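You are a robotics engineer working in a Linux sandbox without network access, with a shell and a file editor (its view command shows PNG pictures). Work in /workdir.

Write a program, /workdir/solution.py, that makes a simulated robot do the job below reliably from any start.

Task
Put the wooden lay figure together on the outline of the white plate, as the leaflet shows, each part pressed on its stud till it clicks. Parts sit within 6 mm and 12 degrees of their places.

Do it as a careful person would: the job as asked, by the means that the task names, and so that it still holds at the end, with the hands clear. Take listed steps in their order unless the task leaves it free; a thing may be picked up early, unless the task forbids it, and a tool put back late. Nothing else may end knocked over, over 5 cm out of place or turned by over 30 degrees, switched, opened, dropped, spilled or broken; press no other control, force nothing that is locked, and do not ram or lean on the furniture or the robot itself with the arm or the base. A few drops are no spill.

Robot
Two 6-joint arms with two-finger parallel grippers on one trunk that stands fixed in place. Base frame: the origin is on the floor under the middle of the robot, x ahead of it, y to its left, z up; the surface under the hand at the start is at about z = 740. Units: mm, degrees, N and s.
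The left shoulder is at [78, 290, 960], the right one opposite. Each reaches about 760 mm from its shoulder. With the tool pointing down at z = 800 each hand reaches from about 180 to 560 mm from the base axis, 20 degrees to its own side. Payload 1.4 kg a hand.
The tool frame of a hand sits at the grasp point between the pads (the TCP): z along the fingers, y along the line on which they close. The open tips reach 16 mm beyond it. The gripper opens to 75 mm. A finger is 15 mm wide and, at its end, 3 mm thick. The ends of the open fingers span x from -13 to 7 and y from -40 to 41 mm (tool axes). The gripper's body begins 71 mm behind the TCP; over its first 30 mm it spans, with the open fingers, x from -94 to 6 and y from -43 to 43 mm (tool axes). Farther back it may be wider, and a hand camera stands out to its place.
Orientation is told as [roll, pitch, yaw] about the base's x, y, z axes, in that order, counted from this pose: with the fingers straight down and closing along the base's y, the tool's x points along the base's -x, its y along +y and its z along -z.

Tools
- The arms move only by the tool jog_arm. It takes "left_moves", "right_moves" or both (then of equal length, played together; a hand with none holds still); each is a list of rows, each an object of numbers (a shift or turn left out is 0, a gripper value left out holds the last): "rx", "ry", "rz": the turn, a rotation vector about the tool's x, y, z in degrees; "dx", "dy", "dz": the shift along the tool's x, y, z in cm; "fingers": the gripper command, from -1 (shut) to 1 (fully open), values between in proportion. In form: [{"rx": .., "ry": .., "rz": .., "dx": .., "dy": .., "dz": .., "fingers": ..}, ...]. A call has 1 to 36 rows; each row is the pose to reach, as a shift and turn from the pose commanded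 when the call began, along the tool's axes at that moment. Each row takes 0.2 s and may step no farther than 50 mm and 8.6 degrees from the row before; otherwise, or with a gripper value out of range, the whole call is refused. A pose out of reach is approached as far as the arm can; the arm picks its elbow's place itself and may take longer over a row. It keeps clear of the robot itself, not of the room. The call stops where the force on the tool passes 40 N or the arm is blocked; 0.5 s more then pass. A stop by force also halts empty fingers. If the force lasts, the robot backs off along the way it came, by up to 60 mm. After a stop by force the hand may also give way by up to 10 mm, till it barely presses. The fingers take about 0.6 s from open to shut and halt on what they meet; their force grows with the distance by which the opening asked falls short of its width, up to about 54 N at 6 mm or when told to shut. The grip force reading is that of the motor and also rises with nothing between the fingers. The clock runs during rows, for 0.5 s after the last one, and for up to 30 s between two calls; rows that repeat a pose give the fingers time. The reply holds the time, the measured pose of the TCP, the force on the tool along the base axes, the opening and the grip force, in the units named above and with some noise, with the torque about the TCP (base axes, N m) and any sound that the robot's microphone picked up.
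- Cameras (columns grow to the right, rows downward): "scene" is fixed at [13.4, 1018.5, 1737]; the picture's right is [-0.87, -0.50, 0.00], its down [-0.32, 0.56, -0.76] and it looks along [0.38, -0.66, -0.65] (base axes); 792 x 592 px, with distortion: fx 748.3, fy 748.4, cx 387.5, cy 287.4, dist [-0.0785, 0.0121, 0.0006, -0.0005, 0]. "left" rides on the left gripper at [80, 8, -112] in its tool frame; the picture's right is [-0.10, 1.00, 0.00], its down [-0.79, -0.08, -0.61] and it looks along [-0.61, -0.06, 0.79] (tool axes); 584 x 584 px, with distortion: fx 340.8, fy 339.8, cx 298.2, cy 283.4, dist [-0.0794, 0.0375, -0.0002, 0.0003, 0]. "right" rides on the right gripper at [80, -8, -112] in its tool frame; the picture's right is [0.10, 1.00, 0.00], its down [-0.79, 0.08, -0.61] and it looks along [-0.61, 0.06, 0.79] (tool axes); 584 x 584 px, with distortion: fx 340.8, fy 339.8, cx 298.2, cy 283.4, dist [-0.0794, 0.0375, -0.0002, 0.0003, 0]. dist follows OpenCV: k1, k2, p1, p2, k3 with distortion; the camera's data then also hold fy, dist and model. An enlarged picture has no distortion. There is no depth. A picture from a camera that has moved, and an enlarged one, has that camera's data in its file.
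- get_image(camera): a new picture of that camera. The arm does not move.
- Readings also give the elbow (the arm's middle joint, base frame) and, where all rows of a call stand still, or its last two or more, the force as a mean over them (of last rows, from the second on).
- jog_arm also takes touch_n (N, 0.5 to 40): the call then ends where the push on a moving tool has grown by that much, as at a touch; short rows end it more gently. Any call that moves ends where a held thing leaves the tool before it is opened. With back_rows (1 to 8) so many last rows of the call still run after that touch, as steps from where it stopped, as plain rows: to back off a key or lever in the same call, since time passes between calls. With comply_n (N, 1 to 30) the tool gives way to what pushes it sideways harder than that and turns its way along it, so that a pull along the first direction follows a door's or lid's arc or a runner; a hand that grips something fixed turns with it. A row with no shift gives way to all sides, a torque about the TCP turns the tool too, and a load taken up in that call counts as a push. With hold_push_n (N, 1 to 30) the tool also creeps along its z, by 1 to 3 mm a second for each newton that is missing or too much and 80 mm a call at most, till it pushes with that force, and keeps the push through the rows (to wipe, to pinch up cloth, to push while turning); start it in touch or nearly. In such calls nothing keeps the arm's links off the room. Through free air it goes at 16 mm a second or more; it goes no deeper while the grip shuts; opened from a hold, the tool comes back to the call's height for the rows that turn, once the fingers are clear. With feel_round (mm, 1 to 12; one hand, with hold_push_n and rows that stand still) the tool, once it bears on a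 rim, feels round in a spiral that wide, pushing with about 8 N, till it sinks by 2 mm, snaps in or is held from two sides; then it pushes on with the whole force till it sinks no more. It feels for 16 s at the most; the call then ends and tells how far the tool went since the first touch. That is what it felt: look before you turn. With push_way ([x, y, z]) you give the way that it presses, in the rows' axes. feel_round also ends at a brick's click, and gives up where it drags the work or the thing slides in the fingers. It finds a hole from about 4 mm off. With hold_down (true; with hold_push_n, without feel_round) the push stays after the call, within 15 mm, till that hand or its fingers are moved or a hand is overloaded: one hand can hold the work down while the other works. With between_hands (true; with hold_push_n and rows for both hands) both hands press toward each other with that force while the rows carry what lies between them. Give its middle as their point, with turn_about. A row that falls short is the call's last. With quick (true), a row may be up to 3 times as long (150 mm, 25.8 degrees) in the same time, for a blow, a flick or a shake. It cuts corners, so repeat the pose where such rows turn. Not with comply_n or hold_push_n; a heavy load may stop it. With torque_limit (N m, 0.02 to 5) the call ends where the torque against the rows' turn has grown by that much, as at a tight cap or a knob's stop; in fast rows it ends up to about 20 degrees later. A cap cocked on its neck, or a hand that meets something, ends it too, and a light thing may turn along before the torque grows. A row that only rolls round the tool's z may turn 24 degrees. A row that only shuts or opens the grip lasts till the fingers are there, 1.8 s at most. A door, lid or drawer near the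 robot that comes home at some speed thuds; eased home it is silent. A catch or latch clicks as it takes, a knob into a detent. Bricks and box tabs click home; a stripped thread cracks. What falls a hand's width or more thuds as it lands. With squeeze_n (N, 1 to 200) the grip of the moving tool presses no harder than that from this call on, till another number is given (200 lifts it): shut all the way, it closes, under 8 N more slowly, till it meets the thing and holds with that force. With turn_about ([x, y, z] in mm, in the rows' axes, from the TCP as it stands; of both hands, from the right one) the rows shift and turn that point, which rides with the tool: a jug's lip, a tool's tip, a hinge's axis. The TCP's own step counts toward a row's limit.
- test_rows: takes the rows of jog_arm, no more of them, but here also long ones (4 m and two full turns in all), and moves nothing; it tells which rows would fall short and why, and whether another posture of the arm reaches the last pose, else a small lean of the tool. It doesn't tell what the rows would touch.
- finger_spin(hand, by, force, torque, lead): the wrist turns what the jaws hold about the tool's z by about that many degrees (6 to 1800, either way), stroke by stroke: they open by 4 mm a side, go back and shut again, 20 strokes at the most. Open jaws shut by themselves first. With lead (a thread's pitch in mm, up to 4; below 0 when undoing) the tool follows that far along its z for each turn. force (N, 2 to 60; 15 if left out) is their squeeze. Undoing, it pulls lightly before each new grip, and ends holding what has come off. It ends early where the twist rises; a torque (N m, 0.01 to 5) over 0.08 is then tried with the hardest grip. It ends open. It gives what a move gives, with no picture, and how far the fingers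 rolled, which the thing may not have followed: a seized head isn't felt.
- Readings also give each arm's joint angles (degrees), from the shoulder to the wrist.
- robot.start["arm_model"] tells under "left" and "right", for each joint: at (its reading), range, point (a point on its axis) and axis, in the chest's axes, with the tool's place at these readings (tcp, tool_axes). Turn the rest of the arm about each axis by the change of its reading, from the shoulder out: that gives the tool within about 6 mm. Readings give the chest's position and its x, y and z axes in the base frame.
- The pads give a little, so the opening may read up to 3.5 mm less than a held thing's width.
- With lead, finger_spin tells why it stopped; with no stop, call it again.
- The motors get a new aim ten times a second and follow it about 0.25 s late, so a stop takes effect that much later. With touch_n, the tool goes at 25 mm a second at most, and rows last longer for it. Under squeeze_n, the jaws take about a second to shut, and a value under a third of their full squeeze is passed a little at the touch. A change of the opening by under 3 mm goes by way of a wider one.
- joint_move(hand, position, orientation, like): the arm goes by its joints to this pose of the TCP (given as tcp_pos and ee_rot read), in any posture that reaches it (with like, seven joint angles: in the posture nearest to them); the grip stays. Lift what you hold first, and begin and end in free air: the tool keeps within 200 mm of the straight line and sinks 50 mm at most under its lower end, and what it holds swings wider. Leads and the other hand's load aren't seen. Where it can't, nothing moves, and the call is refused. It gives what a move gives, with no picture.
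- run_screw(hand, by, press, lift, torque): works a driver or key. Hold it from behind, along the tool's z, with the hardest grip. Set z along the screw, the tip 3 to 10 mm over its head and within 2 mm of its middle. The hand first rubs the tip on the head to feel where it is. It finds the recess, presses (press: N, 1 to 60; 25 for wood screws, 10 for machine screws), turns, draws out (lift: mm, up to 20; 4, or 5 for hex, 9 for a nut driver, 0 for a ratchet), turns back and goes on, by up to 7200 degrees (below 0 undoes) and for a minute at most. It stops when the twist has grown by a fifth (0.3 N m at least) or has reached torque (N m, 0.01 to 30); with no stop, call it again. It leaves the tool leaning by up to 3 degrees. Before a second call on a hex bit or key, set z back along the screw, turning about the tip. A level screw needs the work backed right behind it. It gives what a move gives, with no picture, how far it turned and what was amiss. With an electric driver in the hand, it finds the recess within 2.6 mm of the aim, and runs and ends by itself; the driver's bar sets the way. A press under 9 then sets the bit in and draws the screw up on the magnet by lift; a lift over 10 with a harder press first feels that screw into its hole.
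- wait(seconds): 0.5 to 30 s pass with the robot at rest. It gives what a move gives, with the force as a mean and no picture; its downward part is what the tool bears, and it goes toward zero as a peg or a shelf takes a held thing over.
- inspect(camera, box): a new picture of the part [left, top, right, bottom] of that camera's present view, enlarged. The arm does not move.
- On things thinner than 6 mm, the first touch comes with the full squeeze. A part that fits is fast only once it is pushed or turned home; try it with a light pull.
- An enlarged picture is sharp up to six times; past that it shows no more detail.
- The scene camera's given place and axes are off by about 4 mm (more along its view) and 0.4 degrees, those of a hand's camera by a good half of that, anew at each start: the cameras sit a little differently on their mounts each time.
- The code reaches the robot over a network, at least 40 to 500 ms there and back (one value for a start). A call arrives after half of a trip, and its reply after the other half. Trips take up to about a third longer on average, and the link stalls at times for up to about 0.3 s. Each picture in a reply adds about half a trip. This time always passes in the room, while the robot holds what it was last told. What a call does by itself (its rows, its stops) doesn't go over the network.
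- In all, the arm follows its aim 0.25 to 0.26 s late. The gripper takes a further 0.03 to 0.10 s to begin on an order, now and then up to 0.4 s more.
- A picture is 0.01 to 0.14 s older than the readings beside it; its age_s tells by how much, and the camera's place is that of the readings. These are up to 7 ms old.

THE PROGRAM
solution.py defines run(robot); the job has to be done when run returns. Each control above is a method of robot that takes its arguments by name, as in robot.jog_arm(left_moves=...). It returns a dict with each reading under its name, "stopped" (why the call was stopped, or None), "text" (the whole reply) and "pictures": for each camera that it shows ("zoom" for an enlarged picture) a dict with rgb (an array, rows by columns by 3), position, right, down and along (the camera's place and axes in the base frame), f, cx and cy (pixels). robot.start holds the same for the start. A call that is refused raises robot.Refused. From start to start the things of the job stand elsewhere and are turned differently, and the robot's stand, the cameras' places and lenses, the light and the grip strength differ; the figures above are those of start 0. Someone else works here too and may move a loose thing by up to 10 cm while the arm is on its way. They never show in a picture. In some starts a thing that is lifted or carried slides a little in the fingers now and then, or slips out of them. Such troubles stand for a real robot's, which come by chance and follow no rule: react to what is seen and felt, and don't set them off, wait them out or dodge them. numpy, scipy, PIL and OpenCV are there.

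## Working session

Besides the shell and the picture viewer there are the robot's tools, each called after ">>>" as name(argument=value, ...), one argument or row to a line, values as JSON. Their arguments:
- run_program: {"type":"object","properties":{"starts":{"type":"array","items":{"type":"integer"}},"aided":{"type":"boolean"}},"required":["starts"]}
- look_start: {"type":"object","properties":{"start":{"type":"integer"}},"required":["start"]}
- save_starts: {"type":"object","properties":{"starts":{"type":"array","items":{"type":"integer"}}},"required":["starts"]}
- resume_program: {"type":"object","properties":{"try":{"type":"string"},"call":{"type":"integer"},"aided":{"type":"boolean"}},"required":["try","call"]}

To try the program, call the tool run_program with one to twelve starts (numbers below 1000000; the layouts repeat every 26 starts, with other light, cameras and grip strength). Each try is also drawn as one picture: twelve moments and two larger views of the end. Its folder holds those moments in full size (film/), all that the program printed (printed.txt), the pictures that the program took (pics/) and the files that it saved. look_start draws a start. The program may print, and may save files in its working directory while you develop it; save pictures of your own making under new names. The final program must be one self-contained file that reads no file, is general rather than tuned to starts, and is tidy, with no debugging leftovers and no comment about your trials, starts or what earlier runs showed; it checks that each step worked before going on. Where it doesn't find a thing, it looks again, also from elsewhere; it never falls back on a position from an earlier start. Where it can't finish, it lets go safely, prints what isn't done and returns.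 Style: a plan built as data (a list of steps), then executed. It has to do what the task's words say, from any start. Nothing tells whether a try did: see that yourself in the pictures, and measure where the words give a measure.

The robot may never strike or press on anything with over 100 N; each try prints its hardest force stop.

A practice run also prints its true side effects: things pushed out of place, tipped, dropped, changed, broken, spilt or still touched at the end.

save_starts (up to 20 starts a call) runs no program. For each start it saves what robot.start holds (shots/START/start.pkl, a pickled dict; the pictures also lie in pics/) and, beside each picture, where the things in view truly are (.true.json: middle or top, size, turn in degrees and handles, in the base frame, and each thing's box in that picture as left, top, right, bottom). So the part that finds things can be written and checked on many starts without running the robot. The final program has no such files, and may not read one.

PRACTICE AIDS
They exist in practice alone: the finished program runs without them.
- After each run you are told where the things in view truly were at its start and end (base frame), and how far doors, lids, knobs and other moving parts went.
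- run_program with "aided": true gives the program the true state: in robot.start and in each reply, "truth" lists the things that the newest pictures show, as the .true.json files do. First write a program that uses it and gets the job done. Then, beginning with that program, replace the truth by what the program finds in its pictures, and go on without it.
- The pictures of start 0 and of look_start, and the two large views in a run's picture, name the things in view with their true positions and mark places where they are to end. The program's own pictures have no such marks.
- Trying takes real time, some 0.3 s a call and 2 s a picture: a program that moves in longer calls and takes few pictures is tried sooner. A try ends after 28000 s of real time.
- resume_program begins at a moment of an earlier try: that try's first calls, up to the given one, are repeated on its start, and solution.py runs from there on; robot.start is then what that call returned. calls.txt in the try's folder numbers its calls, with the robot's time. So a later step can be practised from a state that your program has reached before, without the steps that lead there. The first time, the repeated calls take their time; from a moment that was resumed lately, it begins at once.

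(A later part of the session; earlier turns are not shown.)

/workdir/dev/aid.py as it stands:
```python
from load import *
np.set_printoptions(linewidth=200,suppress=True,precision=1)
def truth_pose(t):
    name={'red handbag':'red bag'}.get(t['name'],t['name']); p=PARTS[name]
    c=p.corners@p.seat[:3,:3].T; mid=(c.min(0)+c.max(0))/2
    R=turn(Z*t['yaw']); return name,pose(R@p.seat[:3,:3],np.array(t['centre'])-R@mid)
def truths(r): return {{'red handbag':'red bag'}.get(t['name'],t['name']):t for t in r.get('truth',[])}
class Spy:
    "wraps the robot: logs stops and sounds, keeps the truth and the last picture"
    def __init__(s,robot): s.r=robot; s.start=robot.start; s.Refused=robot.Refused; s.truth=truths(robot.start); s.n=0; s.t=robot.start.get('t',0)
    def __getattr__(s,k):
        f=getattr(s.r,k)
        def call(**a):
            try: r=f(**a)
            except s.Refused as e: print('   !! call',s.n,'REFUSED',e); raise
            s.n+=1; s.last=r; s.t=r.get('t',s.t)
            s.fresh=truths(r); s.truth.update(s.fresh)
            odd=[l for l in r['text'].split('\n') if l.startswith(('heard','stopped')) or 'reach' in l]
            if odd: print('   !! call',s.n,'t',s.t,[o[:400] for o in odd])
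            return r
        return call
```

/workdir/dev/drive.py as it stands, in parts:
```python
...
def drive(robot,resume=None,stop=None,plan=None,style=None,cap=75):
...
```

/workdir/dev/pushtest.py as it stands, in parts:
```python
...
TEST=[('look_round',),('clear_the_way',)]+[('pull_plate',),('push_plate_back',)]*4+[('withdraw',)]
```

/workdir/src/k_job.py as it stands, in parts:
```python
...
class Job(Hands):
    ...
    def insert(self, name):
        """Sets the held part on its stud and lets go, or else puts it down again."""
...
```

```bash
cd /workdir; cat dev/drive.py dev/pushtest.py dev/surv.py; cat src/e_motion.py
```

```text
from aid import *
import aid, traceback, functools, sys, resource
CLOCK=[time.time()]; JOB=[None]; PIC=[0]
def log(*a): print('[%d %4.0f]'%(JOB[0].robot.n if JOB[0] else 0,time.time()-CLOCK[0]),*a,flush=True)
def wrap(cls,name,after=None,before=None):
    f=getattr(cls,name)
    @functools.wraps(f)
    def g(s,*a,**k):
        if before: before(s,*a,**k)
        r=f(s,*a,**k)
        if after: after(s,r,*a,**k)
        return r
    setattr(cls,name,g)
def keep(view,items,name):
    PIC[0]+=1; os.makedirs('dbg',exist_ok=True); cv2.imwrite('dbg/%04d_%s.jpg'%(JOB[0].robot.n,name.replace(' ','_')),overlay(view,items),[1,88])
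    nm=lambda sh:getattr(sh,'name','plate' if sh is PLATE else 'gripper')
    with open('fits.pkl','ab') as f: pickle.dump(dict(n=JOB[0].robot.n,tag=name,f=view.f,centre=view.centre,cam=view.T,width=JOB[0].busy and JOB[0].busy.width,blind=[(nm(a),b) for a,b in view.blind],
        group=[(nm(a),b) for a,b in items[0][0]],T=items[0][1],others=[(nm(a),b) for a,b in (items[0][2] if len(items[0])>2 else [])],png=cv2.imencode('.jpg',view.rgb[:,:,::-1],[1,97])[1]),f)
LAST={}
wrap(View,'fit',lambda s,r,*a,**k:LAST.setdefault('fits',[]).append(r))
def best():
    f=max(LAST.pop('fits',[Fit(I4,0,0,0)]),key=lambda f:f.share); return '%.2f/%.0f'%(f.share,f.seen)
def clear(*a,**k): LAST.pop('fits',None)
def b_sight(s,arm,view,*a,**k): clear(); LAST['rel']=inv(s.plate)@arm.tool
def a_sight(s,r,arm,view,*a,**k):
    log('   sight',arm.hand[0],r,best(),twist_between(LAST['rel'],inv(s.plate)@arm.tool))
    if not r or k.get('bare_first'): keep(view,[([(PLATE,I4)]+[(PARTS[n],T) for n,T in s.placed.items()],s.plate)],'sight')
wrap(World,'sight_plate',a_sight,b_sight)
def a_refit(s,r,view,name,T,*a):
    log('   refit',name,best(),None if r is None else twist_between(T,r)); keep(view,[([(PARTS[name],I4)],T if r is None else r)],'refit_'+name)
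wrap(World,'refit',a_refit,clear)
def b_load(s,*a,**k): clear(); LAST['G']=s.load.tool
def a_load(s,r,arm,view,*a):
    log('   load',r,best(),twist_between(I4,LAST['G']@inv(s.load.tool))); b=view.blind.pop(); keep(view,[([(s.load.part,I4)],view.T@b[1])],'load_'+s.load.part.name); view.blind.append(b)
wrap(World,'refit_load',a_load,b_load)
def b_pl(s,view,name,*a): clear(); LAST['P']=s.placed[name]
def a_pl(s,r,view,name,*a):
    d=twist_between(LAST['P'],s.placed[name])[2:5]; log('   placed',name,r,best(),d,'off',np.array(s.off_outline(name)))
    if not r or abs(d).max()>1.2: keep(view,[([(PARTS[name],I4)],s.plate@s.placed[name],s.things(name))],'placed_'+name)
wrap(Job,'refit_placed',a_pl,b_pl)
def a_study(s,r,spot,names):
    o=sorted(r,key=lambda k:-r[k].score); log('   study',spot.round(),[(k,round(float(r[k].share),2),round(float(r[k].score),2),int(tilt(r[k].T))) for k in o[:2]])
wrap(World,'study',a_study)
def a_plan(s,r,name,later=None):
    arm,g,o,lim=r; T=s.loose[name]; tip=apply(g.T,[1.2,0,16])
    log(' plan',name,arm.hand,'at',T[:3,3].round(),'tilt %.0f'%tilt(T),'tip',tip,'lean %.0f'%np.degrees(np.arcsin(-g.T[2,0])),'w %.1f open %.1f cost %.1f'%(g.width,o,g.cost),'slack %.0f'%arm.slack(T@g.T),'direct' if lim else 'staged')
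wrap(Job,'pick_plan',a_plan)
wrap(Job,'put_down_plan',lambda s,r,*a,**k:log('   spot cost %.1f'%r[0],None if r[1] is None else r[1][:3,3].round()))
wrap(Job,'seating',lambda s,r,name:log('   seating',np.array(r)))
wrap(Job,'insert',lambda s,r,name,*a:log(' inserted',name,name in s.placed,'open',s.open_joints(),'of',len(s.placed)),lambda s,name,*a:log(' insert',name,s.busy.hand,'slack %.0f'%s.busy.slack(s.plate@s.seat_of(name)@s.load.tool)))
RNG=np.random.default_rng()
def b_press(s,name,force): LAST['press']=[]; LAST['s0']=len(s.sounds); LAST['new']=not s.clicked(name)
def a_press(s,r,name,force): log(' pressed',name,s.busy.hand,'style',1,'new' if LAST['new'] else 'again','limit',force,'heard','+'.join(s.sounds[LAST['s0']:]) or '-','open',s.open_joints(),'steps',LAST.pop('press'))
wrap(Job,'press',a_press,b_press)
def b_nudge(s,by,**k): LAST['z0']=s.read[2,3]; LAST['f0']=s.force[2]
wrap(Arm,'nudge',lambda s,r,by,**k:'press' in LAST and LAST['press'].append(('%.1f '%LAST['f0'] if not LAST['press'] else '')+'%.1f/%.1f/%.1f'%(-by[2],LAST['z0']-s.read[2,3],s.force[2])),b_nudge)
wrap(World,'search',None,lambda s,name,near:log(' SEARCH',name,near.round()))
wrap(Arm,'grip',lambda s,r,o,**k:log('   grip %.1f -> %.1f'%(o,s.width),s.force,'aim',twist_between(s.read,s.aim)))
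def a_seat(s,r,arm,n):
    mouth=EYE_BOTTOM*Z*bool(PARTS[n].parent); S=s.plate@s.seat_of(n); T=s.load.at(arm)
    log('     EYE',apply(T,mouth)-apply(S,mouth),'turn',twist_between(S,T)[:3]@S[:3,:3],'F',arm.force,r)
wrap(Job,'look_at_seat',a_seat)
wrap(Job,'hand_over',lambda s,r,g:log(' handed over'),lambda s,g:log(' HANDOVER',s.load.part.name))
wrap(Job,'slide',lambda s,r,n,arm,tool,at,way:log(' SLID',n,LAST['from'].round(),'to',apply(s.loose[n],PARTS[n].middle).round(),'tilt %.0f hd %.0f'%(tilt(s.loose[n]),heading(s.loose[n])),'at',at,'way',way,'tip',apply(tool,16*Z),'z',(100*tool[:3,2]).round()),lambda s,n,*a:LAST.update({'from':apply(s.loose[n],PARTS[n].middle)}))
wrap(Job,'unload',None,lambda s:log(' UNLOAD'))
wrap(Job,'turn_joint',lambda s,r,n,a:log(' turned',n,s.off_outline(n),'heading off %.1f'%wrapped(heading(s.placed[n])-heading(PARTS[n].seat))),lambda s,n,a:log(' TURN JOINT',n,'by %.1f'%a,s.off_outline(n),'heading off %.1f'%wrapped(heading(s.placed[n])-heading(PARTS[n].seat))))
wrap(Job,'measure_figure',lambda s,r,n:log(' figure: unseen',r,'off',np.array([s.off_outline(n)[0] for n in s.placed])))
NOTES=[]
def noted(e,*a): Exception.__init__(e,*a); log('SETBACK',e); NOTES.append('%d %s'%(JOB[0].robot.n,e))
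Setback.__init__=noted; PLAN=BUILDING+CLOSING
wrap(Arm,'find_fingers',lambda s,r:log('   fingers',r,best(),(s.mount@inv(s.camera))[:3,3]),clear)
class Late(Exception): pass
def late(*a,**k):
    if time.time()-CLOCK[0]>LAST['cap']: raise Late()
wrap(World,'travel',None,late)
def twist_test(s,joint,angle):
    if not LAST.get(joint): LAST[joint]=1; s.turn_joint(joint,angle); s.fasten(joint)
    s.straighten()
Job.twist_test=twist_test
def checkpoint(job,i):
    robot=job.robot; job.robot=None
    for a in job.arms: a.robot=None; a.reply=None
    os.makedirs('ck',exist_ok=True)
    st=dict(vars(job)); st['belief']=vars(job.belief); st['bench']=job.bench and vars(job.bench); st['busy']=job.busy and job.arms.index(job.busy)
    st['arms']=[{k:v for k,v in vars(a).items() if k not in('belief','sounds')} for a in job.arms]; st['load']=None
    pickle.dump((st,i,robot.n),open('ck/%02d_%04d.pkl'%(i,robot.n),'wb'))
    job.robot=robot
    for a in job.arms: a.robot=robot
def restore(robot,path):
    st,i,n=pickle.load(open(path,'rb')); job=Job.__new__(Job); vars(job).update(st); job.robot=robot; robot.n=n
    job.belief=Belief(); vars(job.belief).update(st['belief'])
    job.bench=Bench.__new__(Bench); vars(job.bench).update(st['bench']); job.arms=[]
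    r=robot.wait(seconds=.5)
    for d in st['arms']:
        a=Arm.__new__(Arm); vars(a).update(d); a.robot,a.belief,a.sounds=robot,job.belief,job.sounds; a.take(r); job.arms.append(a)
    job.busy=None if st['busy'] is None else job.arms[st['busy']]; job.load=st['load'] and (PARTS[st['load'][0]],st['load'][1])
    return job,i
def drive(robot,resume=None,stop=None,plan=None,style=None,cap=75):
    robot=Spy(robot); CLOCK[0]=time.time(); out=open('log.txt','w'); real=sys.stdout; sys.stdout=out; notes=NOTES; notes.clear(); LAST['cap']=60*cap; LAST['style']=style
    job,first=restore(robot,resume) if resume else (Job(robot),0); JOB[0]=job
    try:
        for i,(step,*args) in list(enumerate(plan or PLAN))[first:stop]:
            if i: checkpoint(job,i)
            log('STEP',i,step,args)
            if job.attempt(step,*args): notes.append('GAVE UP'); [job.attempt(*c) for c in CLOSING if (step,) not in CLOSING]; break
    except Late: notes.append('LATE')
    except Exception: traceback.print_exc(file=out); notes.append(traceback.format_exc()[-300:])
    out.flush(); sys.stdout=real
    off=np.array([job.off_outline(n) for n in job.placed] or [[0,0]]).max(0)
    print('step %d placed %d open %d snaps %d pops %d off %.1f mm %.1f deg calls %d real %.0f cpu %.0f mem %d'%(i,len(job.placed),job.open_joints(),job.sounds.count('snap'),job.sounds.count('pop'),*off,robot.n,time.time()-CLOCK[0],time.process_time(),resource.getrusage(0).ru_maxrss//1024),*notes[:8],sep=' | ')
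    return job
from drive import *
ON=[0]
def a_jog(s,r,*a,**k):
    if ON[0]:
        tips=apply(s.tool,[[6.5,-37.5,16],[6.5,37.5,16]]); j=JOB[0]
        log('     push',s.hand,'x %.0f'%tips[:,0].mean(),'z',tips[:,2]-BOARD_TOP,'board',apply(inv(j.bench.frame),tips)[:,1]-j.bench.low[1],'lean %.0f'%np.degrees(np.arcsin(s.tool[0,2])),'F',s.force,'aim',twist_between(s.read,s.aim),r)
wrap(Arm,'jog',a_jog)
wrap(Job,'push_plate_back',lambda s,r:(ON.__setitem__(0,0),log('home gap',gap(s.bench.frame,s.plate))),lambda s:ON.__setitem__(0,1))
TEST=[('look_round',),('clear_the_way',)]+[('pull_plate',),('push_plate_back',)]*4+[('withdraw',)]
# the survey's views of a run, with the belief of its first checkpoint
from aid import *
import json
from poses import pictures,picture
def job_at(run,k=0):
    st,i,n=pickle.load(open(sorted(glob.glob(f'/workdir/runs/{run}/ck/*.pkl'))[k],'rb')); job=Job.__new__(Job); vars(job).update(st); job.belief=Belief(); vars(job.belief).update(st['belief'])
    job.bench=Bench.__new__(Bench); vars(job.bench).update(st['bench']); job.arms=[]
    for d in st['arms']:
        a=Arm.__new__(Arm); vars(a).update(d); a.belief=job.belief; a.sounds=[]; a.belief.state[a.slots][24:]=0; job.arms.append(a)
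    job.busy=None; job.pushes=[]; return job
def calls(run): return {int(l.split()[0]):l for l in open(f'/workdir/runs/{run}/calls.txt') if l.split()[0].isdigit()}
def view_at(job,run,n,hand,width=75):
    p=picture(pictures(run)[n]); a=job.arms[hand=='right']; a.read=camera_pose(p)@inv(a.mount); v=View(p,a.tool@a.camera); v.blind=[(gripper_shape(width),inv(a.camera))]; return v
def survey_views(run):
    job=job_at(run); out=[]
    for n,f in pictures(run).items():
        if json.load(open(f))['f']<345 and len(out)<6: out.append(view_at(job,run,n,'left' if len(out)<3 else 'right'))
    return job,out
def job_new(run,k):
    job0,views=survey_views(run); job=job_at(run,k); job.bench=Bench(views,job0.bench.frame); return job


# ------------------------------------------------------------------------------------------ moving the arms

WORK_POINT = np.array([480., 0, 800])
TABLE_TOP, BOARD_TOP, PLATE_TOP = 740.0, 749.0, 758.0

# How far an arm's readings may be off: joint offsets, sag under weight, the mounting of the base and of the
# camera, and the play in the joints.
FAULT_SPREAD = np.array([1.2, 1, 1.2, 3, 1.2, 1.5] + [.2] * 6 + [1, 1, 1, 8, 8, 6] + [.3, .3, .3, 1.5, 1.5, 1.5] + [.1] * 6)
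FAULT_SLOTS, PLATE_SLOTS = {"left": slice(0, 30), "right": slice(30, 60)}, slice(60, 63)

FINEST = 4.5  # pixels to the mm that a picture is enlarged to at most
RUN_UP = [(0, 8), (5, 10), (5, 10), (2.5, 7), (0, 5), (0, 3.5), (0, 2), (0, 1), (0, .4), (0, 0)]  # aside and up, row by row


def steps(start, end, pace):
    """Poses up to the end that lie one row apart."""
    distance, angle = gap(start, end)
    n = int(max(distance / pace, angle / 8)) + 1
    return [blend(start, end, (i + 1) / n) for i in range(n)]


def level_pose(x, y, z, angle):
    return pose(turn(np.multiply.outer(angle, Z)), np.stack(np.broadcast_arrays(x, y, z), -1))


def joint_axes(hand, q):
    """A point on each joint's axis, and the axis."""
    s = SIDE[hand]
    R = turn(-s * q[0] * Z)
    points, axes = [np.array([60., 300 * s, 960])], [-s * Z]
    p = points[0] + 20 * R[:, 0]
    for angle, length in ((q[1], UPPER_ARM), (q[2] - ELBOW_OFFSET, FOREARM), (q[3] + ELBOW_OFFSET, WRIST_LINK)):
        points.append(p), axes.append(R[:, 1])
        R = R @ turn(angle * Y)
        p = p + length * R[:, 2]
    return np.array(points + [p, p]), np.array(axes + [-s * R[:, 0], -s * R @ turn(-s * (q[4] - 90) * X)[:, 2]])


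def twists(points, axes, at):
    """Turn and shift of the point at, for one degree about each axis."""
    return np.c_[axes, np.radians(np.cross(axes, at - points))].T


def twisted(T, twist):
    return pose(turn(twist[:3]) @ T[:3, :3], T[:3, 3] + twist[3:])


def twist_between(A, B):
    return np.r_[turn_of(B[:3, :3] @ A[:3, :3].T), B[:3, 3] - A[:3, 3]]


class Belief:
    """A Kalman filter for the faults of both arms' readings and for where the plate lies."""

    def __init__(self):
        self.state, self.spread = np.zeros(63), np.diag(np.r_[FAULT_SPREAD, FAULT_SPREAD, 0, 0, 0] ** 2)
        self.state[[9, 10, 39, 40]] = .55  # the elbow and the wrist sag

    @property
    def plate(self):
        x, y, angle = self.state[PLATE_SLOTS]
        return level_pose(x, y, PLATE_TOP, angle)

    def place_plate(self, T, doubt=0.):
        self.state[PLATE_SLOTS] = *T[:2, 3], heading(T)
        self.spread[PLATE_SLOTS, PLATE_SLOTS] += np.diag([doubt, doubt, doubt / 3]) ** 2

    def learn(self, H, miss, noise):
        gain = self.spread @ H.T @ inv(H @ self.spread @ H.T + noise)
        self.state += gain @ miss
        self.spread = self.spread - gain @ H @ self.spread
        self.spread = (self.spread + self.spread.T) / 2


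class Arm:
    """One arm, moved in true poses as far as its fault is known."""

    def __init__(self, robot, hand, belief, sounds):
        self.robot, self.hand, self.belief, self.sounds, self.slots = robot, hand, belief, sounds, FAULT_SLOTS[hand]
        usual = pose(DOWN, WORK_POINT + [0, 150 * SIDE[hand], 0])
        self.usual = twists(*joint_axes(hand, joints_for(hand, usual)[0]), usual[:3, 3])
        self.usual[:3] = 0
        self.joints = np.zeros(6)
        self.take(robot.start)
        self.aim = self.read  # the pose last commanded, which the arm trails
        picture = robot.start["pictures"][hand]
        self.mount = self.camera = inv(self.read) @ camera_pose(picture)  # as it is given, and as it is found
        self.lens = picture["f"], np.array([picture["cx"], picture["cy"]]), picture["rgb"].shape[1]

    def effects(self, read):
        """How each entry of the fault turns and shifts the tool."""
        points, axes = joint_axes(self.hand, joints_for(self.hand, read)[0])
        tcp = read[:3, 3]
        joints = twists(points, axes, tcp)
        load = (np.cross(tcp - 110 * read[:3, 2] - points, -Z) * axes).sum(1) / 100
        base = np.c_[twists(WORK_POINT, np.eye(3), tcp), np.eye(6)[:, 3:]]
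        return np.c_[joints - self.usual, joints * load, base, np.kron(np.eye(2), read[:3, :3]), joints]

    @property
    def tool(self):
        return twisted(self.read, self.effects(self.read) @ self.belief.state[self.slots])

    def reading_for(self, true):
        read = true
        for _ in range(3):
            read = twisted(true, -self.effects(read) @ self.belief.state[self.slots])
        return read

    def slack(self, T):
        """How far true poses are from the arm's limits, in degrees of a joint or their like."""
        fault = self.belief.state[self.slots]
        base = shifted(turned_about(WORK_POINT, turn(fault[12:15])), fault[15:18] - self.usual[3:] @ fault[:6])
        T = inv(base) @ T
        q, stretch = joints_for(self.hand, T)
        joints = np.minimum(q - fault[:6] - JOINT_RANGE[:, 0], JOINT_RANGE[:, 1] - q + fault[:6]).min(-1)
        return np.min([joints, .7 * (FULL_STRETCH - stretch), .5 * off_trunk(self.hand, T)], axis=0)

    def sight_plate(self, fit):
        """Learns from the plate's pose as it shows from the tool's believed pose; the fit's pivot is the TCP."""
        tool, plate = self.tool, self.belief.plate
        H = np.zeros((6, 63))
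        H[:, self.slots] = self.effects(self.read)
        H[:, PLATE_SLOTS] = -np.c_[np.eye(6)[:, 3:5], twists(plate[:3, 3], Z[None], tool[:3, 3])]
        noise = 9 * fit.spread + np.diag([.01, .01, .01, .03, .03, .03]) ** 2
        self.belief.learn(H, twist_between(tool, plate @ inv(fit.T) @ tool), noise)

    def take(self, reply):
        self.reply, self.read, self.width = reply, read_tool(reply, self.hand), reply[self.hand + "_width"]
        self.force = np.array(reply[self.hand + "_wrist_force"])
        self.listen(reply)
        joints, belief = joints_for(self.hand, self.read)[0], self.belief
        kept, renewed = np.ones(63), np.zeros(63)
        kept[self.slots][24:] = np.exp(-np.abs(joints - self.joints) / 1.5)
        renewed[self.slots] = FAULT_SPREAD ** 2 * (1 - kept[self.slots] ** 2)
        belief.state *= kept
        belief.spread = belief.spread * np.outer(kept, kept) + np.diag(renewed)
        self.joints = joints
        return reply

    def listen(self, reply):
        for line in reply["text"].splitlines():
            if line.startswith("heard"):
                self.sounds += re.findall(r"snap|pop|thud", line)

    def command(self, aims, fingers=()):
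        """One call of jog_arm through commanded poses; fingers holds an opening or None for each."""
        rows = [dict(zip(("rx", "ry", "rz", "dx", "dy", "dz"), np.r_[turn_of(step[:3, :3]), step[:3, 3] / 10].round(4).tolist()))
                for step in inv(self.aim) @ np.array(aims)]
        for row, opening in zip(rows, fingers):
            if opening is not None:
                row["fingers"] = float(np.clip(opening / FULL_OPENING * 2 - 1, -1, 1))
        reply = self.take(self.robot.jog_arm(**{self.hand + "_moves": rows}))
        self.aim = self.read if reply["stopped"] else aims[-1]
        return reply

    def jog(self, path, opening=None, after=0):
        """Runs through read poses that lie one row apart, the fingers moving after so many; tells whether it came through.

        Where the arm falls short, its command is taken back to where it has got to.
        """
        aims = drawn_in(self.hand, self.aim @ inv(self.read) @ np.array(path))
        fingers = [None] * after + [opening] * len(path)
        for first in range(0, len(path), 36):
            reply, last = self.command(aims[first:first + 36], fingers[first:]), path[first:first + 36][-1]
            if reply["stopped"]:
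                return False
            if "out of reach" in reply["text"] and (gap(last, self.read)[0] > 12 or gap(last, self.read)[1] > 6):
                self.command(self.aim @ inv(last) @ np.array(steps(last, self.read, 40)[:36]))
                return False
        return True

    def line(self, *targets, pace=35., **options):
        """Moves straight through true poses, at most pace mm to a row."""
        path = [self.read]
        for target in targets:
            path += steps(path[-1], self.reading_for(target), pace)
        return self.jog(path[1:], **options)

    def nudge(self, by, pace=20.):
        return self.jog(steps(self.read, shifted(self.read, by), pace))

    def settle(self, target, within, point=(0, 0, 0), tries=4):
        """Comes down on a pose in free air till a point of the tool is close enough to its place there.

        Every try ends with the same slow run-up, so that the joints' friction leaves the same error each time.
        """
        aside = SIDE[self.hand] * unit(np.cross(self.read[:3, 3] - [60, 300 * SIDE[self.hand], 0], Z))
        for left in range(tries, -1, -1):
            miss, skew = apply(target, point) - apply(self.tool, point), turn_of(target[:3, :3] @ self.tool[:3, :3].T)
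            if norm(miss[:2]) < within and abs(miss[2]) < max(1.5 * within, 1.2) and norm(skew) < 1.3:
                return True
            goal = turned_about(apply(self.read, point), turn(.8 * skew * (norm(skew) > .8))) @ self.read
            run_up = [shifted(goal, miss * (.9 if norm(miss) > 2 else .7) + out * aside + up * Z) for out, up in RUN_UP]
            if not left or not self.jog(steps(self.read, run_up[0], 30) + run_up[1:]):
                return False

    def grip(self, opening):
        return self.jog([self.read] * 2, opening)

    def swing(self, start, end):
        """True poses from start to end with all joints turning evenly."""
        a, b = joints_for(self.hand, start)[0], joints_for(self.hand, end)[0]
        fine = [tool_for(self.hand, a + (b - a) * i / 12) for i in range(13)]
        n = int(12 * (np.array([gap(*pair) for pair in zip(fine, fine[1:])]) / [42, 7.4]).max()) + 1
        return [tool_for(self.hand, a + (b - a) * i / n) for i in range(1, n)] + [end]

    def viewpoint(self, target, distance, facing=None, row=125):
        """A pose in reach from which the target shows above the fingers, as steeply as may be."""
        f, centre, _ = self.lens
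        ray = self.camera[:3, :3] @ unit([0, (row - centre[1]) / f, 1])
        bearing = np.degrees(np.arctan2(target[1] - 300 * SIDE[self.hand], target[0] - 60))
        facing = bearing if facing is None else facing
        yaw, lean = (a.ravel() for a in np.meshgrid(facing + np.arange(-60, 61, 10), np.arange(-10, 61, 5)))
        R = turn(np.outer(yaw, Z)) @ turn(np.outer(-lean, Y)) @ DOWN
        poses = pose(R, target - R @ (distance * ray + self.camera[:3, 3]))
        low = apply(poses, gripper_points(FULL_OPENING))[..., 2].min(-1) < PLATE_TOP + 45
        cost = np.abs(lean + 5) + .5 * np.abs(yaw - facing) + 5 * (14 - self.slack(poses)).clip(0) + 999 * low
        return poses[cost.argmin()]

    def look(self, box=None):
        box = (0, 0, self.lens[2], self.lens[2]) if box is None else box
        reply = self.robot.inspect(camera=self.hand, box=[int(b) for b in box])
        self.listen(reply)
        picture = reply["pictures"]["zoom"]
        self.read = camera_pose(picture) @ inv(self.mount)
        view = View(picture, self.tool @ self.camera)
        view.blind = [(gripper_shape(round(self.width)), inv(self.camera))]
        return view

    def look_at(self, points, margin=12):
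        """An enlarged picture that takes in the points."""
        f, centre, size = self.lens
        local = apply(inv(self.tool @ self.camera), points)
        rays = local[:, :2] / np.maximum(local[:, 2:], 20)
        pixels = rays * (1 - .06 * (rays ** 2).sum(1, keepdims=True).clip(0, 2)) * f + centre
        least = max(size / 12, size / 2 * f / max(local[:, 2].mean(), 100) / FINEST)
        half = np.clip(np.ptp(pixels, axis=0).max() / 2 + margin, least, size / 2)
        middle = np.clip((pixels.min(0) + pixels.max(0)) / 2, half, size - half)
        return self.look([*(middle - half), *(middle + half)])

    def find_fingers(self):
        """Corrects the camera's place on the gripper by where the fingertips show."""
        size, tips = self.lens[2], finger_tips(self.width)
        view = self.look(np.array([.24, .22, .78, .76]) * size)
        view.T, view.blind = self.mount, []
        starts = [pose(p=depth * unit(FINGER_TIP * Z - self.mount[:3, 3])) for depth in (0, -4, 4)]
        fits = [view.fit([(tips, HERE)], T, (.2, .2, .2, 3, 3, 3), (20, 16, 12, 8, 6, 4, 3, 2, 2), prior=HERE) for T in starts]
        fit = max(fits, key=lambda f: f.share)
        if fit.share > .65:
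            self.camera = inv(fit.T) @ self.mount
        return fit.share > .65
```

```bash
cd /workdir; (python dev/mock.py 9:0 3:1 5:2 > tmp/m1.txt 2>&1 &) ; python dev/mock.py 0:3 7:4 11:5 > tmp/m2.txt 2>&1; sleep 20; cat tmp/m1.txt tmp/m2.txt
cat > solution.py <<'E'
import sys; sys.path.insert(0,'/workdir/dev')
from pushtest import *
def run(robot): drive(robot,plan=TEST,cap=30)
E
```

```text
9 0 calls 854 cpu 32 mem 239 downs 13 ['search pale foot [736. 400.]>[712. 407.]', 'handover pale foot', 'handover dark forearm', 'turn wooden chest -2.3'] []
3 1 calls 908 cpu 38 mem 265 downs 16 ['handover dark forearm', 'search pale shin [766. 380.]>[718. 366.]'] []
5 2 calls 811 cpu 28 mem 265 downs 13 ['handover pale shin', 'handover pale hand'] []
0 3 calls 794 cpu 26 mem 243 downs 12 ['turn wooden chest -2.3'] []
7 4 calls 766 cpu 22 mem 243 downs 8 [] []
11 5 calls 861 cpu 34 mem 243 downs 12 ['handover pale shin', 'turn pale shin -9.8'] []
```

>>> run_program(
  starts=[18,3,7,10],
)

```text
start 18: the program ran to its end; ended at 265 s after 174 calls; force stops 0; side effects: none; picture: runs/034_start18/film.png
truly, at the start (base frame, mm): wooden pelvis middle [500.0, -291.0, 759.0], turned -148.0 degrees; wooden waist middle [512.0, -210.0, 758.0], turned -177.0 degrees; wooden chest middle [703.0, 400.0, 757.0], turned 94.0 degrees; wooden neck middle [426.0, 497.0, 757.0], turned 0.0 degrees; wooden head middle [524.0, 487.0, 760.0], turned 18.0 degrees; pale thigh middle [346.0, 330.0, 759.0], turned 91.0 degrees; pale shin middle [327.0, 180.0, 753.0], turned 80.0 degrees; pale foot middle [649.0, 500.0, 757.0], turned -143.0 degrees; pale upper arm middle [418.0, 414.0, 758.0], turned -126.0 degrees; pale forearm middle [402.0, 125.0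, 757.0], turned 176.0 degrees; pale hand middle [402.0, 245.0, 757.0], turned -180.0 degrees; dark thigh middle [402.0, -65.0, 759.0], turned 162.0 degrees; dark shin middle [675.0, -246.0, 758.0], turned -109.0 degrees; dark foot middle [331.0, 24.0, 748.0], turned 104.0 degrees; dark upper arm middle [418.0, -162.0, 758.0], turned 125.0 degrees; dark forearm middle [331.0, -215.0, 754.0], turned 73.0 degrees
truly, at the end (base frame, mm): wooden pelvis middle [500.0, -291.0, 759.0], turned -148.0 degrees; wooden waist middle [512.0, -210.0, 758.0], turned -177.0 degrees; wooden chest middle [703.0, 400.0, 757.0], turned 94.0 degrees; wooden neck middle [426.0, 497.0, 757.0], turned 0.0 degrees; wooden head middle [524.0, 487.0, 760.0], turned 18.0 degrees; pale thigh middle [373.0, 482.0, 759.0], turned 121.0 degrees; pale shin middle [492.0, 587.0, 749.0], turned -42.0 degrees; pale foot middle [649.0, 500.0, 757.0], turned -143.0 degrees; pale upper arm middle [391.0, 364.0, 758.0], turned 144.0 degrees; pale forearm middle [510.0, 399.0, 757.0], turned -94.0 degrees; pale hand middle [375.0, 588.0, 748.0], turned 135.0 degrees; dark thigh middle [390.0, 651.0, 750.0], turned 117.0 degrees; dark shin middle [675.0, -246.0, 758.0], turned -109.0 degrees; dark foot middle [427.0, -398.0, 748.0], turned -17.0 degrees; dark upper arm middle [561.0, 419.0, 758.0], turned -129.0 degrees; dark forearm middle [331.0, -215.0, 754.0], turned 73.0 degrees
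step 3 placed 0 open 0 snaps 0 pops 0 off 0.0 mm 0.0 deg calls 174 real 211 cpu 21 mem 239 | 174 a place is out of the left arm's reach | 174 a place is out of the left arm's reach | 174 a place is out of the left arm's reach | 174 a place is out of the left arm's reach | GAVE UP

start 3: the program ran to its end; ended at 447 s after 298 calls; force stops 0; side effects: none; picture: runs/034_start3/film.png
truly, at the start (base frame, mm): wooden pelvis middle [595.0, -421.0, 757.0], turned 93.0 degrees; wooden waist middle [712.0, -249.0, 758.0], turned 138.0 degrees; wooden chest middle [766.0, 380.0, 760.0], turned -159.0 degrees; wooden neck middle [684.0, 470.0, 757.0], turned -19.0 degrees; wooden head middle [459.0, 462.0, 760.0], turned 157.0 degrees; pale thigh middle [508.0, 245.0, 759.0], turned -19.0 degrees; pale shin middle [420.0, -67.0, 749.0], turned 104.0 degrees; pale foot middle [582.0, 512.0, 748.0], turned -8.0 degrees; pale upper arm middle [518.0, 362.0, 758.0], turned 26.0 degrees; pale forearm middle [524.0, 121.0, 757.0], turned -121.0 degrees; pale hand middle [502.0, 195.0, 757.0], turned -180.0 degrees; dark thigh middle [519.0, -165.0, 759.0], turned -8.0 degrees; dark shin middle [502.0, -234.0, 758.0], turned -173.0 degrees; dark foot middle [510.0, 5.0, 757.0], turned 164.0 degrees; dark upper arm middle [502.0, -55.0, 758.0], turned 141.0 degrees; dark forearm middle [554.0, -324.0, 757.0], turned 168.0 degrees
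truly, at the end (base frame, mm): wooden pelvis middle [596.0, -421.0, 757.0], turned 93.0 degrees; wooden waist middle [712.0, -249.0, 758.0], turned 138.0 degrees; wooden chest middle [767.0, 380.0, 760.0], turned -159.0 degrees; wooden neck middle [685.0, 470.0, 757.0], turned -19.0 degrees; wooden head middle [459.0, 462.0, 760.0], turned 157.0 degrees; pale thigh middle [627.0, 347.0, 759.0], turned 54.0 degrees; pale shin middle [471.0, -468.0, 749.0], turned 71.0 degrees; pale foot middle [582.0, 512.0, 748.0], turned -8.0 degrees; pale upper arm middle [519.0, 362.0, 758.0], turned 26.0 degrees; pale forearm middle [507.0, 537.0, 748.0], turned 41.0 degrees; pale hand middle [458.0, 326.0, 757.0], turned 90.0 degrees; dark thigh middle [473.0, 597.0, 750.0], turned 48.0 degrees; dark shin middle [502.0, -234.0, 758.0], turned -173.0 degrees; dark foot middle [520.0, -493.0, 748.0], turned -129.0 degrees; dark upper arm middle [541.0, 432.0, 758.0], turned -106.0 degrees; dark forearm middle [555.0, -324.0, 757.0], turned 168.0 degrees
step 10 placed 0 open 0 snaps 0 pops 0 off 0.0 mm 0.0 deg calls 298 real 334 cpu 24 mem 239

start 7: the program ran to its end; ended at 429 s after 218 calls; force stops 0; side effects: none; picture: runs/034_start7/film.png
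truly, at the start (base frame, mm): wooden pelvis middle [629.0, -390.0, 759.0], turned 138.0 degrees; wooden waist middle [350.0, -452.0, 758.0], turned 117.0 degrees; wooden chest middle [537.0, 495.0, 751.0], turned -126.0 degrees; wooden neck middle [416.0, 454.0, 751.0], turned 32.0 degrees; wooden head middle [651.0, 317.0, 754.0], turned 26.0 degrees; pale thigh middle [518.0, 284.0, 759.0], turned -7.0 degrees; pale shin middle [352.0, 86.0, 758.0], turned -177.0 degrees; pale foot middle [458.0, 373.0, 757.0], turned -34.0 degrees; pale upper arm middle [341.0, 421.0, 758.0], turned 80.0 degrees; pale forearm middle [258.0, 111.0, 748.0], turned 74.0 degrees; pale hand middle [352.0, 145.0, 757.0], turned -180.0 degrees; dark thigh middle [396.0, -342.0, 759.0], turned 89.0 degrees; dark shin middle [311.0, -322.0, 758.0], turned 103.0 degrees; dark foot middle [312.0, -26.0, 757.0], turned -26.0 degrees; dark upper arm middle [352.0, -105.0, 758.0], turned 141.0 degrees; dark forearm middle [519.0, -407.0, 757.0], turned 178.0 degrees
truly, at the end (base frame, mm): wooden pelvis middle [629.0, -390.0, 759.0], turned 138.0 degrees; wooden waist middle [351.0, -452.0, 758.0], turned 117.0 degrees; wooden chest middle [537.0, 495.0, 751.0], turned -126.0 degrees; wooden neck middle [416.0, 455.0, 751.0], turned 32.0 degrees; wooden head middle [651.0, 317.0, 754.0], turned 27.0 degrees; pale thigh middle [519.0, 283.0, 759.0], turned -7.0 degrees; pale shin middle [408.0, -544.0, 749.0], turned -154.0 degrees; pale foot middle [458.0, 373.0, 757.0], turned -34.0 degrees; pale upper arm middle [341.0, 420.0, 758.0], turned 80.0 degrees; pale forearm middle [258.0, 111.0, 748.0], turned 74.0 degrees; pale hand middle [307.0, 296.0, 757.0], turned -90.0 degrees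; dark thigh middle [396.0, -342.0, 759.0], turned 89.0 degrees; dark shin middle [311.0, -322.0, 758.0], turned 103.0 degrees; dark upper arm middle [374.0, 546.0, 749.0], turned -85.0 degrees; dark forearm middle [519.0, -407.0, 757.0], turned 178.0 degrees; dark hand middle [288.0, -233.0, 756.0], turned -168.0 degrees
step 10 placed 0 open 0 snaps 0 pops 0 off 0.0 mm 0.0 deg calls 218 real 279 cpu 21 mem 240

start 10: the program ran to its end; ended at 344 s after 243 calls; force stops 0; side effects: none; picture: runs/034_start10/film.png
truly, at the start (base frame, mm): wooden pelvis middle [598.0, -402.0, 759.0], turned -179.0 degrees; wooden waist middle [692.0, -369.0, 754.0], turned -101.0 degrees; wooden chest middle [620.0, 253.0, 760.0], turned 8.0 degrees; wooden neck middle [600.0, 446.0, 748.0], turned 178.0 degrees; wooden head middle [540.0, 256.0, 760.0], turned -101.0 degrees; pale thigh middle [412.0, 368.0, 759.0], turned -176.0 degrees; pale shin middle [402.0, -17.0, 758.0], turned 119.0 degrees; pale foot middle [389.0, 284.0, 757.0], turned 100.0 degrees; pale upper arm middle [338.0, 161.0, 757.0], turned -109.0 degrees; pale forearm middle [327.0, -35.0, 749.0], turned 113.0 degrees; pale hand middle [402.0, 95.0, 757.0], turned 180.0 degrees; dark thigh middle [412.0, -266.0, 759.0], turned 146.0 degrees; dark shin middle [511.0, -368.0, 758.0], turned 116.0 degrees; dark foot middle [330.0, -180.0, 751.0], turned -36.0 degrees; dark upper arm middle [447.0, -492.0, 758.0], turned 158.0 degrees; dark forearm middle [319.0, -389.0, 748.0], turned 131.0 degrees
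truly, at the end (base frame, mm): wooden pelvis middle [599.0, -402.0, 759.0], turned -179.0 degrees; wooden waist middle [693.0, -369.0, 754.0], turned -101.0 degrees; wooden chest middle [621.0, 253.0, 760.0], turned 8.0 degrees; wooden neck middle [600.0, 446.0, 748.0], turned 178.0 degrees; wooden head middle [540.0, 256.0, 760.0], turned -101.0 degrees; pale thigh middle [413.0, 368.0, 759.0], turned -176.0 degrees; pale shin middle [475.0, -592.0, 749.0], turned -109.0 degrees; pale foot middle [389.0, 284.0, 757.0], turned 100.0 degrees; pale upper arm middle [457.0, 438.0, 749.0], turned -122.0 degrees; pale forearm middle [327.0, -35.0, 749.0], turned 113.0 degrees; pale hand middle [373.0, 500.0, 748.0], turned -67.0 degrees; dark thigh middle [371.0, -591.0, 750.0], turned 49.0 degrees; dark shin middle [511.0, -368.0, 758.0], turned 116.0 degrees; dark foot middle [330.0, -180.0, 751.0], turned -36.0 degrees; dark upper arm middle [448.0, -492.0, 758.0], turned 158.0 degrees; dark forearm middle [319.0, -389.0, 748.0], turned 131.0 degrees
step 10 placed 0 open 0 snaps 0 pops 0 off 0.0 mm 0.0 deg calls 243 real 260 cpu 21 mem 239
```

```bash
cd /workdir; tail -32 runs/034_start18/log.txt | cut -c1-220; for s in 3 7 10; do echo == $s; grep -E "STEP|home gap|SETBACK" runs/034_start$s/log.txt | tr '\n' ';' | cut -c1-900; echo; done; awk '/STEP 3 /,/STEP 4 /' runs/034_start3/log.txt | cut -c1-200
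```

```text
[126  151]    spot cost 3.2 [471. 619. 740.]
[129  158]    load True 0.80/261 [-0.  -0.1 -0.3  0.   0.3 -0.1]
[131  161]    grip 25.9 -> 25.2 [-1.9 -2.1  1.1] aim [-0.4 -0.3  0.   0.7 -3.2 -1.7]
[133  162]    refit pale shin 0.84/415 [-0.1 -0.3  0.1  0.3  1.7  1.7]
[133  163]    spot cost 1.7 [396. 574. 740.]
[133  163]  plan pale hand left at [433. 247. 750.] tilt 0 tip [23.1 -0.   3. ] lean -0 w 16.0 open 32.0 cost 0.0 slack 53 staged
[135  167]    refit pale hand 0.85/342 [-0.5  0.4 -0.1 -0.9  0.6 -0.2]
[138  169]    grip 0.0 -> 14.6 [-1.   1.2  0.6] aim [ 0.   0.2 -0.2  0.  -0.4 -0.9]
[140  171]    load True 0.83/242 [ 0.8 -0.1 -1.   0.6  0.4 -0.1]
[140  171]    spot cost 2.1 [396. 574. 740.]
[142  175]    load True 0.81/243 [-0.   0.2  0.1 -0.2 -0.  -0.1]
[144  177]    grip 25.1 -> 24.6 [ 0.1  0.6 -0.1] aim [ 0.1 -0.  -0.1  0.3  0.4 -0.8]
[146  179]    refit pale hand 0.88/341 [ 0.4  0.  -0.   0.3  0.5  1.3]
[146  180]    spot cost 3.8 [397. 446. 749.]
[146  180]  plan pale thigh left at [350. 290. 749.] tilt 1 tip [23.1  0.   3. ] lean -0 w 23.8 open 39.8 cost 0.4 slack 45 staged
[148  183]    refit pale thigh 0.82/402 [ 0.2  0.4  0.2 -1.3 -1.2  1.4]
[152  186]    grip 0.0 -> 22.0 [ 0.5  0.5 -1. ] aim [ 0.1 -0.3 -0.   0.7 -1.3  0.1]
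[154  188]    load True 0.77/310 [-2.  -0.   1.2  1.3 -0.6 -0.5]
[154  189]    spot cost 3.8 [397. 446. 749.]
[156  192]    load True 0.79/311 [ 0.   0.  -0.1 -0.1  0.   0.1]
[158  194]    grip 32.5 -> 32.8 [-0.3  0.3  1. ] aim [ 0.3 -0.1  0.5  0.  -0.7 -1.4]
[160  196]    refit pale thigh 0.83/400 [-0.6  0.3  0.2  0.4  1.1  1.7]
[160  196] STEP 2 pull_plate []
[162  199]    sight l True 0.99/1578 [-0.  -0.  -0.1 -0.4 -0.3 -0.8]
[167  203]    grip 0.0 -> 5.3 [-2.7  0.8  0.5] aim [ 0.3  0.  -0.2  0.8 -0.  -1.1]
[171  209]    grip 25.0 -> 25.2 [ 0.3  0.  -1.2] aim [-0.2 -0.1 -0.2 -1.1 -0.6  1.3]
[174  211]    sight l True 1.00/2638 [ 0.   0.1 -3.7  2.3 -1.  -0.2]
[174  211] STEP 3 push_plate_back []
[174  211] SETBACK a place is out of the left arm's reach
[174  211] SETBACK a place is out of the left arm's reach
[174  211] SETBACK a place is out of the left arm's reach
[174  211] SETBACK a place is out of the left arm's reach
== 3
[0    0] STEP 0 look_round [];[68   68] STEP 1 clear_the_way [];[164  199] STEP 2 pull_plate [];[178  213] STEP 3 push_plate_back [];[199  235] home gap (np.float64(1.2911769166354117), np.float64(0.31344639699810894));[199  235] STEP 4 pull_plate [];[212  248] STEP 5 push_plate_back [];[231  267] home gap (np.float64(1.253746873254981), np.float64(0.16827455757714224));[231  267] STEP 6 pull_plate [];[244  280] STEP 7 push_plate_back [];[265  300] home gap (np.float64(4.111516001220434), np.float64(0.4373860194785041));[265  300] STEP 8 pull_plate [];[278  313] STEP 9 push_plate_back [];[297  332] home gap (np.float64(3.1131884057640984), np.float64(0.7647545264336515));[297  332] STEP 10 withdraw [];

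== 7
[0    0] STEP 0 look_round [];[65   75] STEP 1 clear_the_way [];[108  142] STEP 2 pull_plate [];[122  161] STEP 3 push_plate_back [];[137  181] home gap (np.float64(6.737751072056724), np.float64(1.083591720267738));[137  181] STEP 4 pull_plate [];[150  198] STEP 5 push_plate_back [];[163  215] home gap (np.float64(5.362543742722937), np.float64(1.1514027983387332));[163  215] STEP 6 pull_plate [];[175  229] STEP 7 push_plate_back [];[190  246] home gap (np.float64(4.373405602054787), np.float64(0.9125781727987009));[190  246] STEP 8 pull_plate [];[203  261] STEP 9 push_plate_back [];[217  277] home gap (np.float64(7.574230598864191), np.float64(1.718261927988016));[217  277] STEP 10 withdraw [];

== 10
[0    0] STEP 0 look_round [];[67   68] STEP 1 clear_the_way [];[121  141] STEP 2 pull_plate [];[134  154] STEP 3 push_plate_back [];[152  174] home gap (np.float64(1.045883743297316), np.float64(0.1465267792717608));[152  174] STEP 4 pull_plate [];[167  188] STEP 5 push_plate_back [];[184  206] home gap (np.float64(2.141462703163368), np.float64(0.8663239177820597));[184  206] STEP 6 pull_plate [];[197  218] STEP 7 push_plate_back [];[213  233] home gap (np.float64(2.513495776065556), np.float64(0.6148256478748714));[213  233] STEP 8 pull_plate [];[226  244] STEP 9 push_plate_back [];[242  259] home gap (np.float64(3.542422172731085), np.float64(0.5188432265758198));[242  259] STEP 10 withdraw [];

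[178  213] STEP 3 push_plate_back []
[179  214]      push left x 390 z [44.  45.4] board [-47.4 -54. ] lean 44 F [-1.  -0.4  0.9] aim [-0.4 -0.2  0.3  0.7 -0.3 -0.4] True
[180  216]    sight l True 0.80/3226 [ 0.1 -0.  -0.2  2.4  1.8 -0.3]
[181  216]      push left x 391 z [6.2 6. ] board [-46.5 -53.4] lean 45 F [ 0.8 -1.2 -0.2] aim [-0.1 -0.   0.   0.5 -1.3 -1.8] True
[182  217]      push left x 392 z [4.7 4.2] board [-45.8 -53. ] lean 45 F [-0.4 -0.5  0.5] aim [ 0.1 -0.  -0.3 -0.4 -0.9 -1.2] True
[183  219]      push left x 391 z [4.8 4.2] board [-46.5 -53.7] lean 45 F [ 0.2  0.7 -0.2] aim [ 0.1 -0.  -0.2 -0.5 -1.  -1.3] True
[184  219]      push left x 403 z [4.3 4.7] board [-34.4 -40.9] lean 45 F [-1.6  1.1  1.6] aim [-0.2 -0.  -0.1  0.7 -0.5 -1.2] True
[185  220]      push left x 417 z [4.8 5. ] board [-20.8 -26.8] lean 45 F [-6.7 -1.1  8.2] aim [-0.3 -0.2 -0.1  2.6 -0.6 -1.5] True
[186  221]      push left x 434 z [5.2 5.2] board [-4.2 -9.7] lean 45 F [-7.   1.9  9.9] aim [-0.3 -0.1 -0.1  2.3 -0.2 -2.1] True
[187  222]      push left x 449 z [5.6 5.2] board [10.4  5.5] lean 45 F [-6.8  0.2  6.8] aim [-0.   0.3 -0.1  1.8 -0.3 -3. ] True
[188  224]      push left x 464 z [5.3 5.1] board [25.2 20.8] lean 45 F [-6.6  0.6  7.3] aim [ 0.1  0.5 -0.1  0.9  0.4 -3.8] True
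[189  225]      push left x 478 z [5.4 5.3] board [39.1 35.1] lean 45 F [-9.4  2.7 11. ] aim [ 0.1  0.7 -0.3  0.5  1.6 -4.7] True
[190  226]      push left x 493 z [5.  4.5] board [54.  50.6] lean 45 F [-8.9  1.1 10.4] aim [ 0.5  0.7 -0.4 -0.4  2.2 -5.2] True
[191  227]      push left x 508 z [5.6 4.7] board [67.8 65.2] lean 45 F [-6.9  1.9  9.4] aim [ 1.2  0.7 -0.2 -1.   3.5 -6.1] True
[192  228]      push left x 523 z [5.2 4.8] board [82.3 80.6] lean 45 F [-7.9  1.8 10.1] aim [ 1.5  0.7  0.1 -1.8  5.8 -6.8] True
[193  229]      push left x 537 z [5.4 5.1] board [96.3 94.7] lean 45 F [-7.9 -0.4  9.7] aim [ 1.7  0.9  0.2 -1.9  7.3 -7.6] True
[194  231]      push left x 551 z [4.6 4.9] board [110.3 109.4] lean 45 F [-8.5  1.7 10.7] aim [ 1.5  0.9  0.3 -1.8  6.5 -8. ] True
[195  232]      push left x 566 z [4.6 5.2] board [125.5 124.7] lean 45 F [-7.7  1.8  8. ] aim [ 1.1  1.1  0.1 -2.1  6.5 -8.6] True
[196  233]      push left x 582 z [4.6 4.9] board [140.5 140.7] lean 45 F [-5.5  1.4  7.1] aim [ 0.8  1.5  0.1 -3.2  4.7 -9.1] True
[197  234]      push left x 564 z [41.9 43.5] board [123.1 123.5] lean 44 F [ 0.1  0.6 -1.8] aim [-0.2 -0.   0.4  0.8 -0.1  3.5] True
[198  234]      push left x 622 z [81.8 81.4] board [180.9 180.1] lean 41 F [-3.   1.1  0.3] aim [ 0.1  0.7 -0.3 -0.8  0.2 -2.5] True
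[199  235]    sight l True 0.98/2823 [ 0.1  0.   0.2 -0.3  0.7  0.2]
[199  235] home gap (np.float64(1.2911769166354117), np.float64(0.31344639699810894))
[199  235] STEP 4 pull_plate []
```

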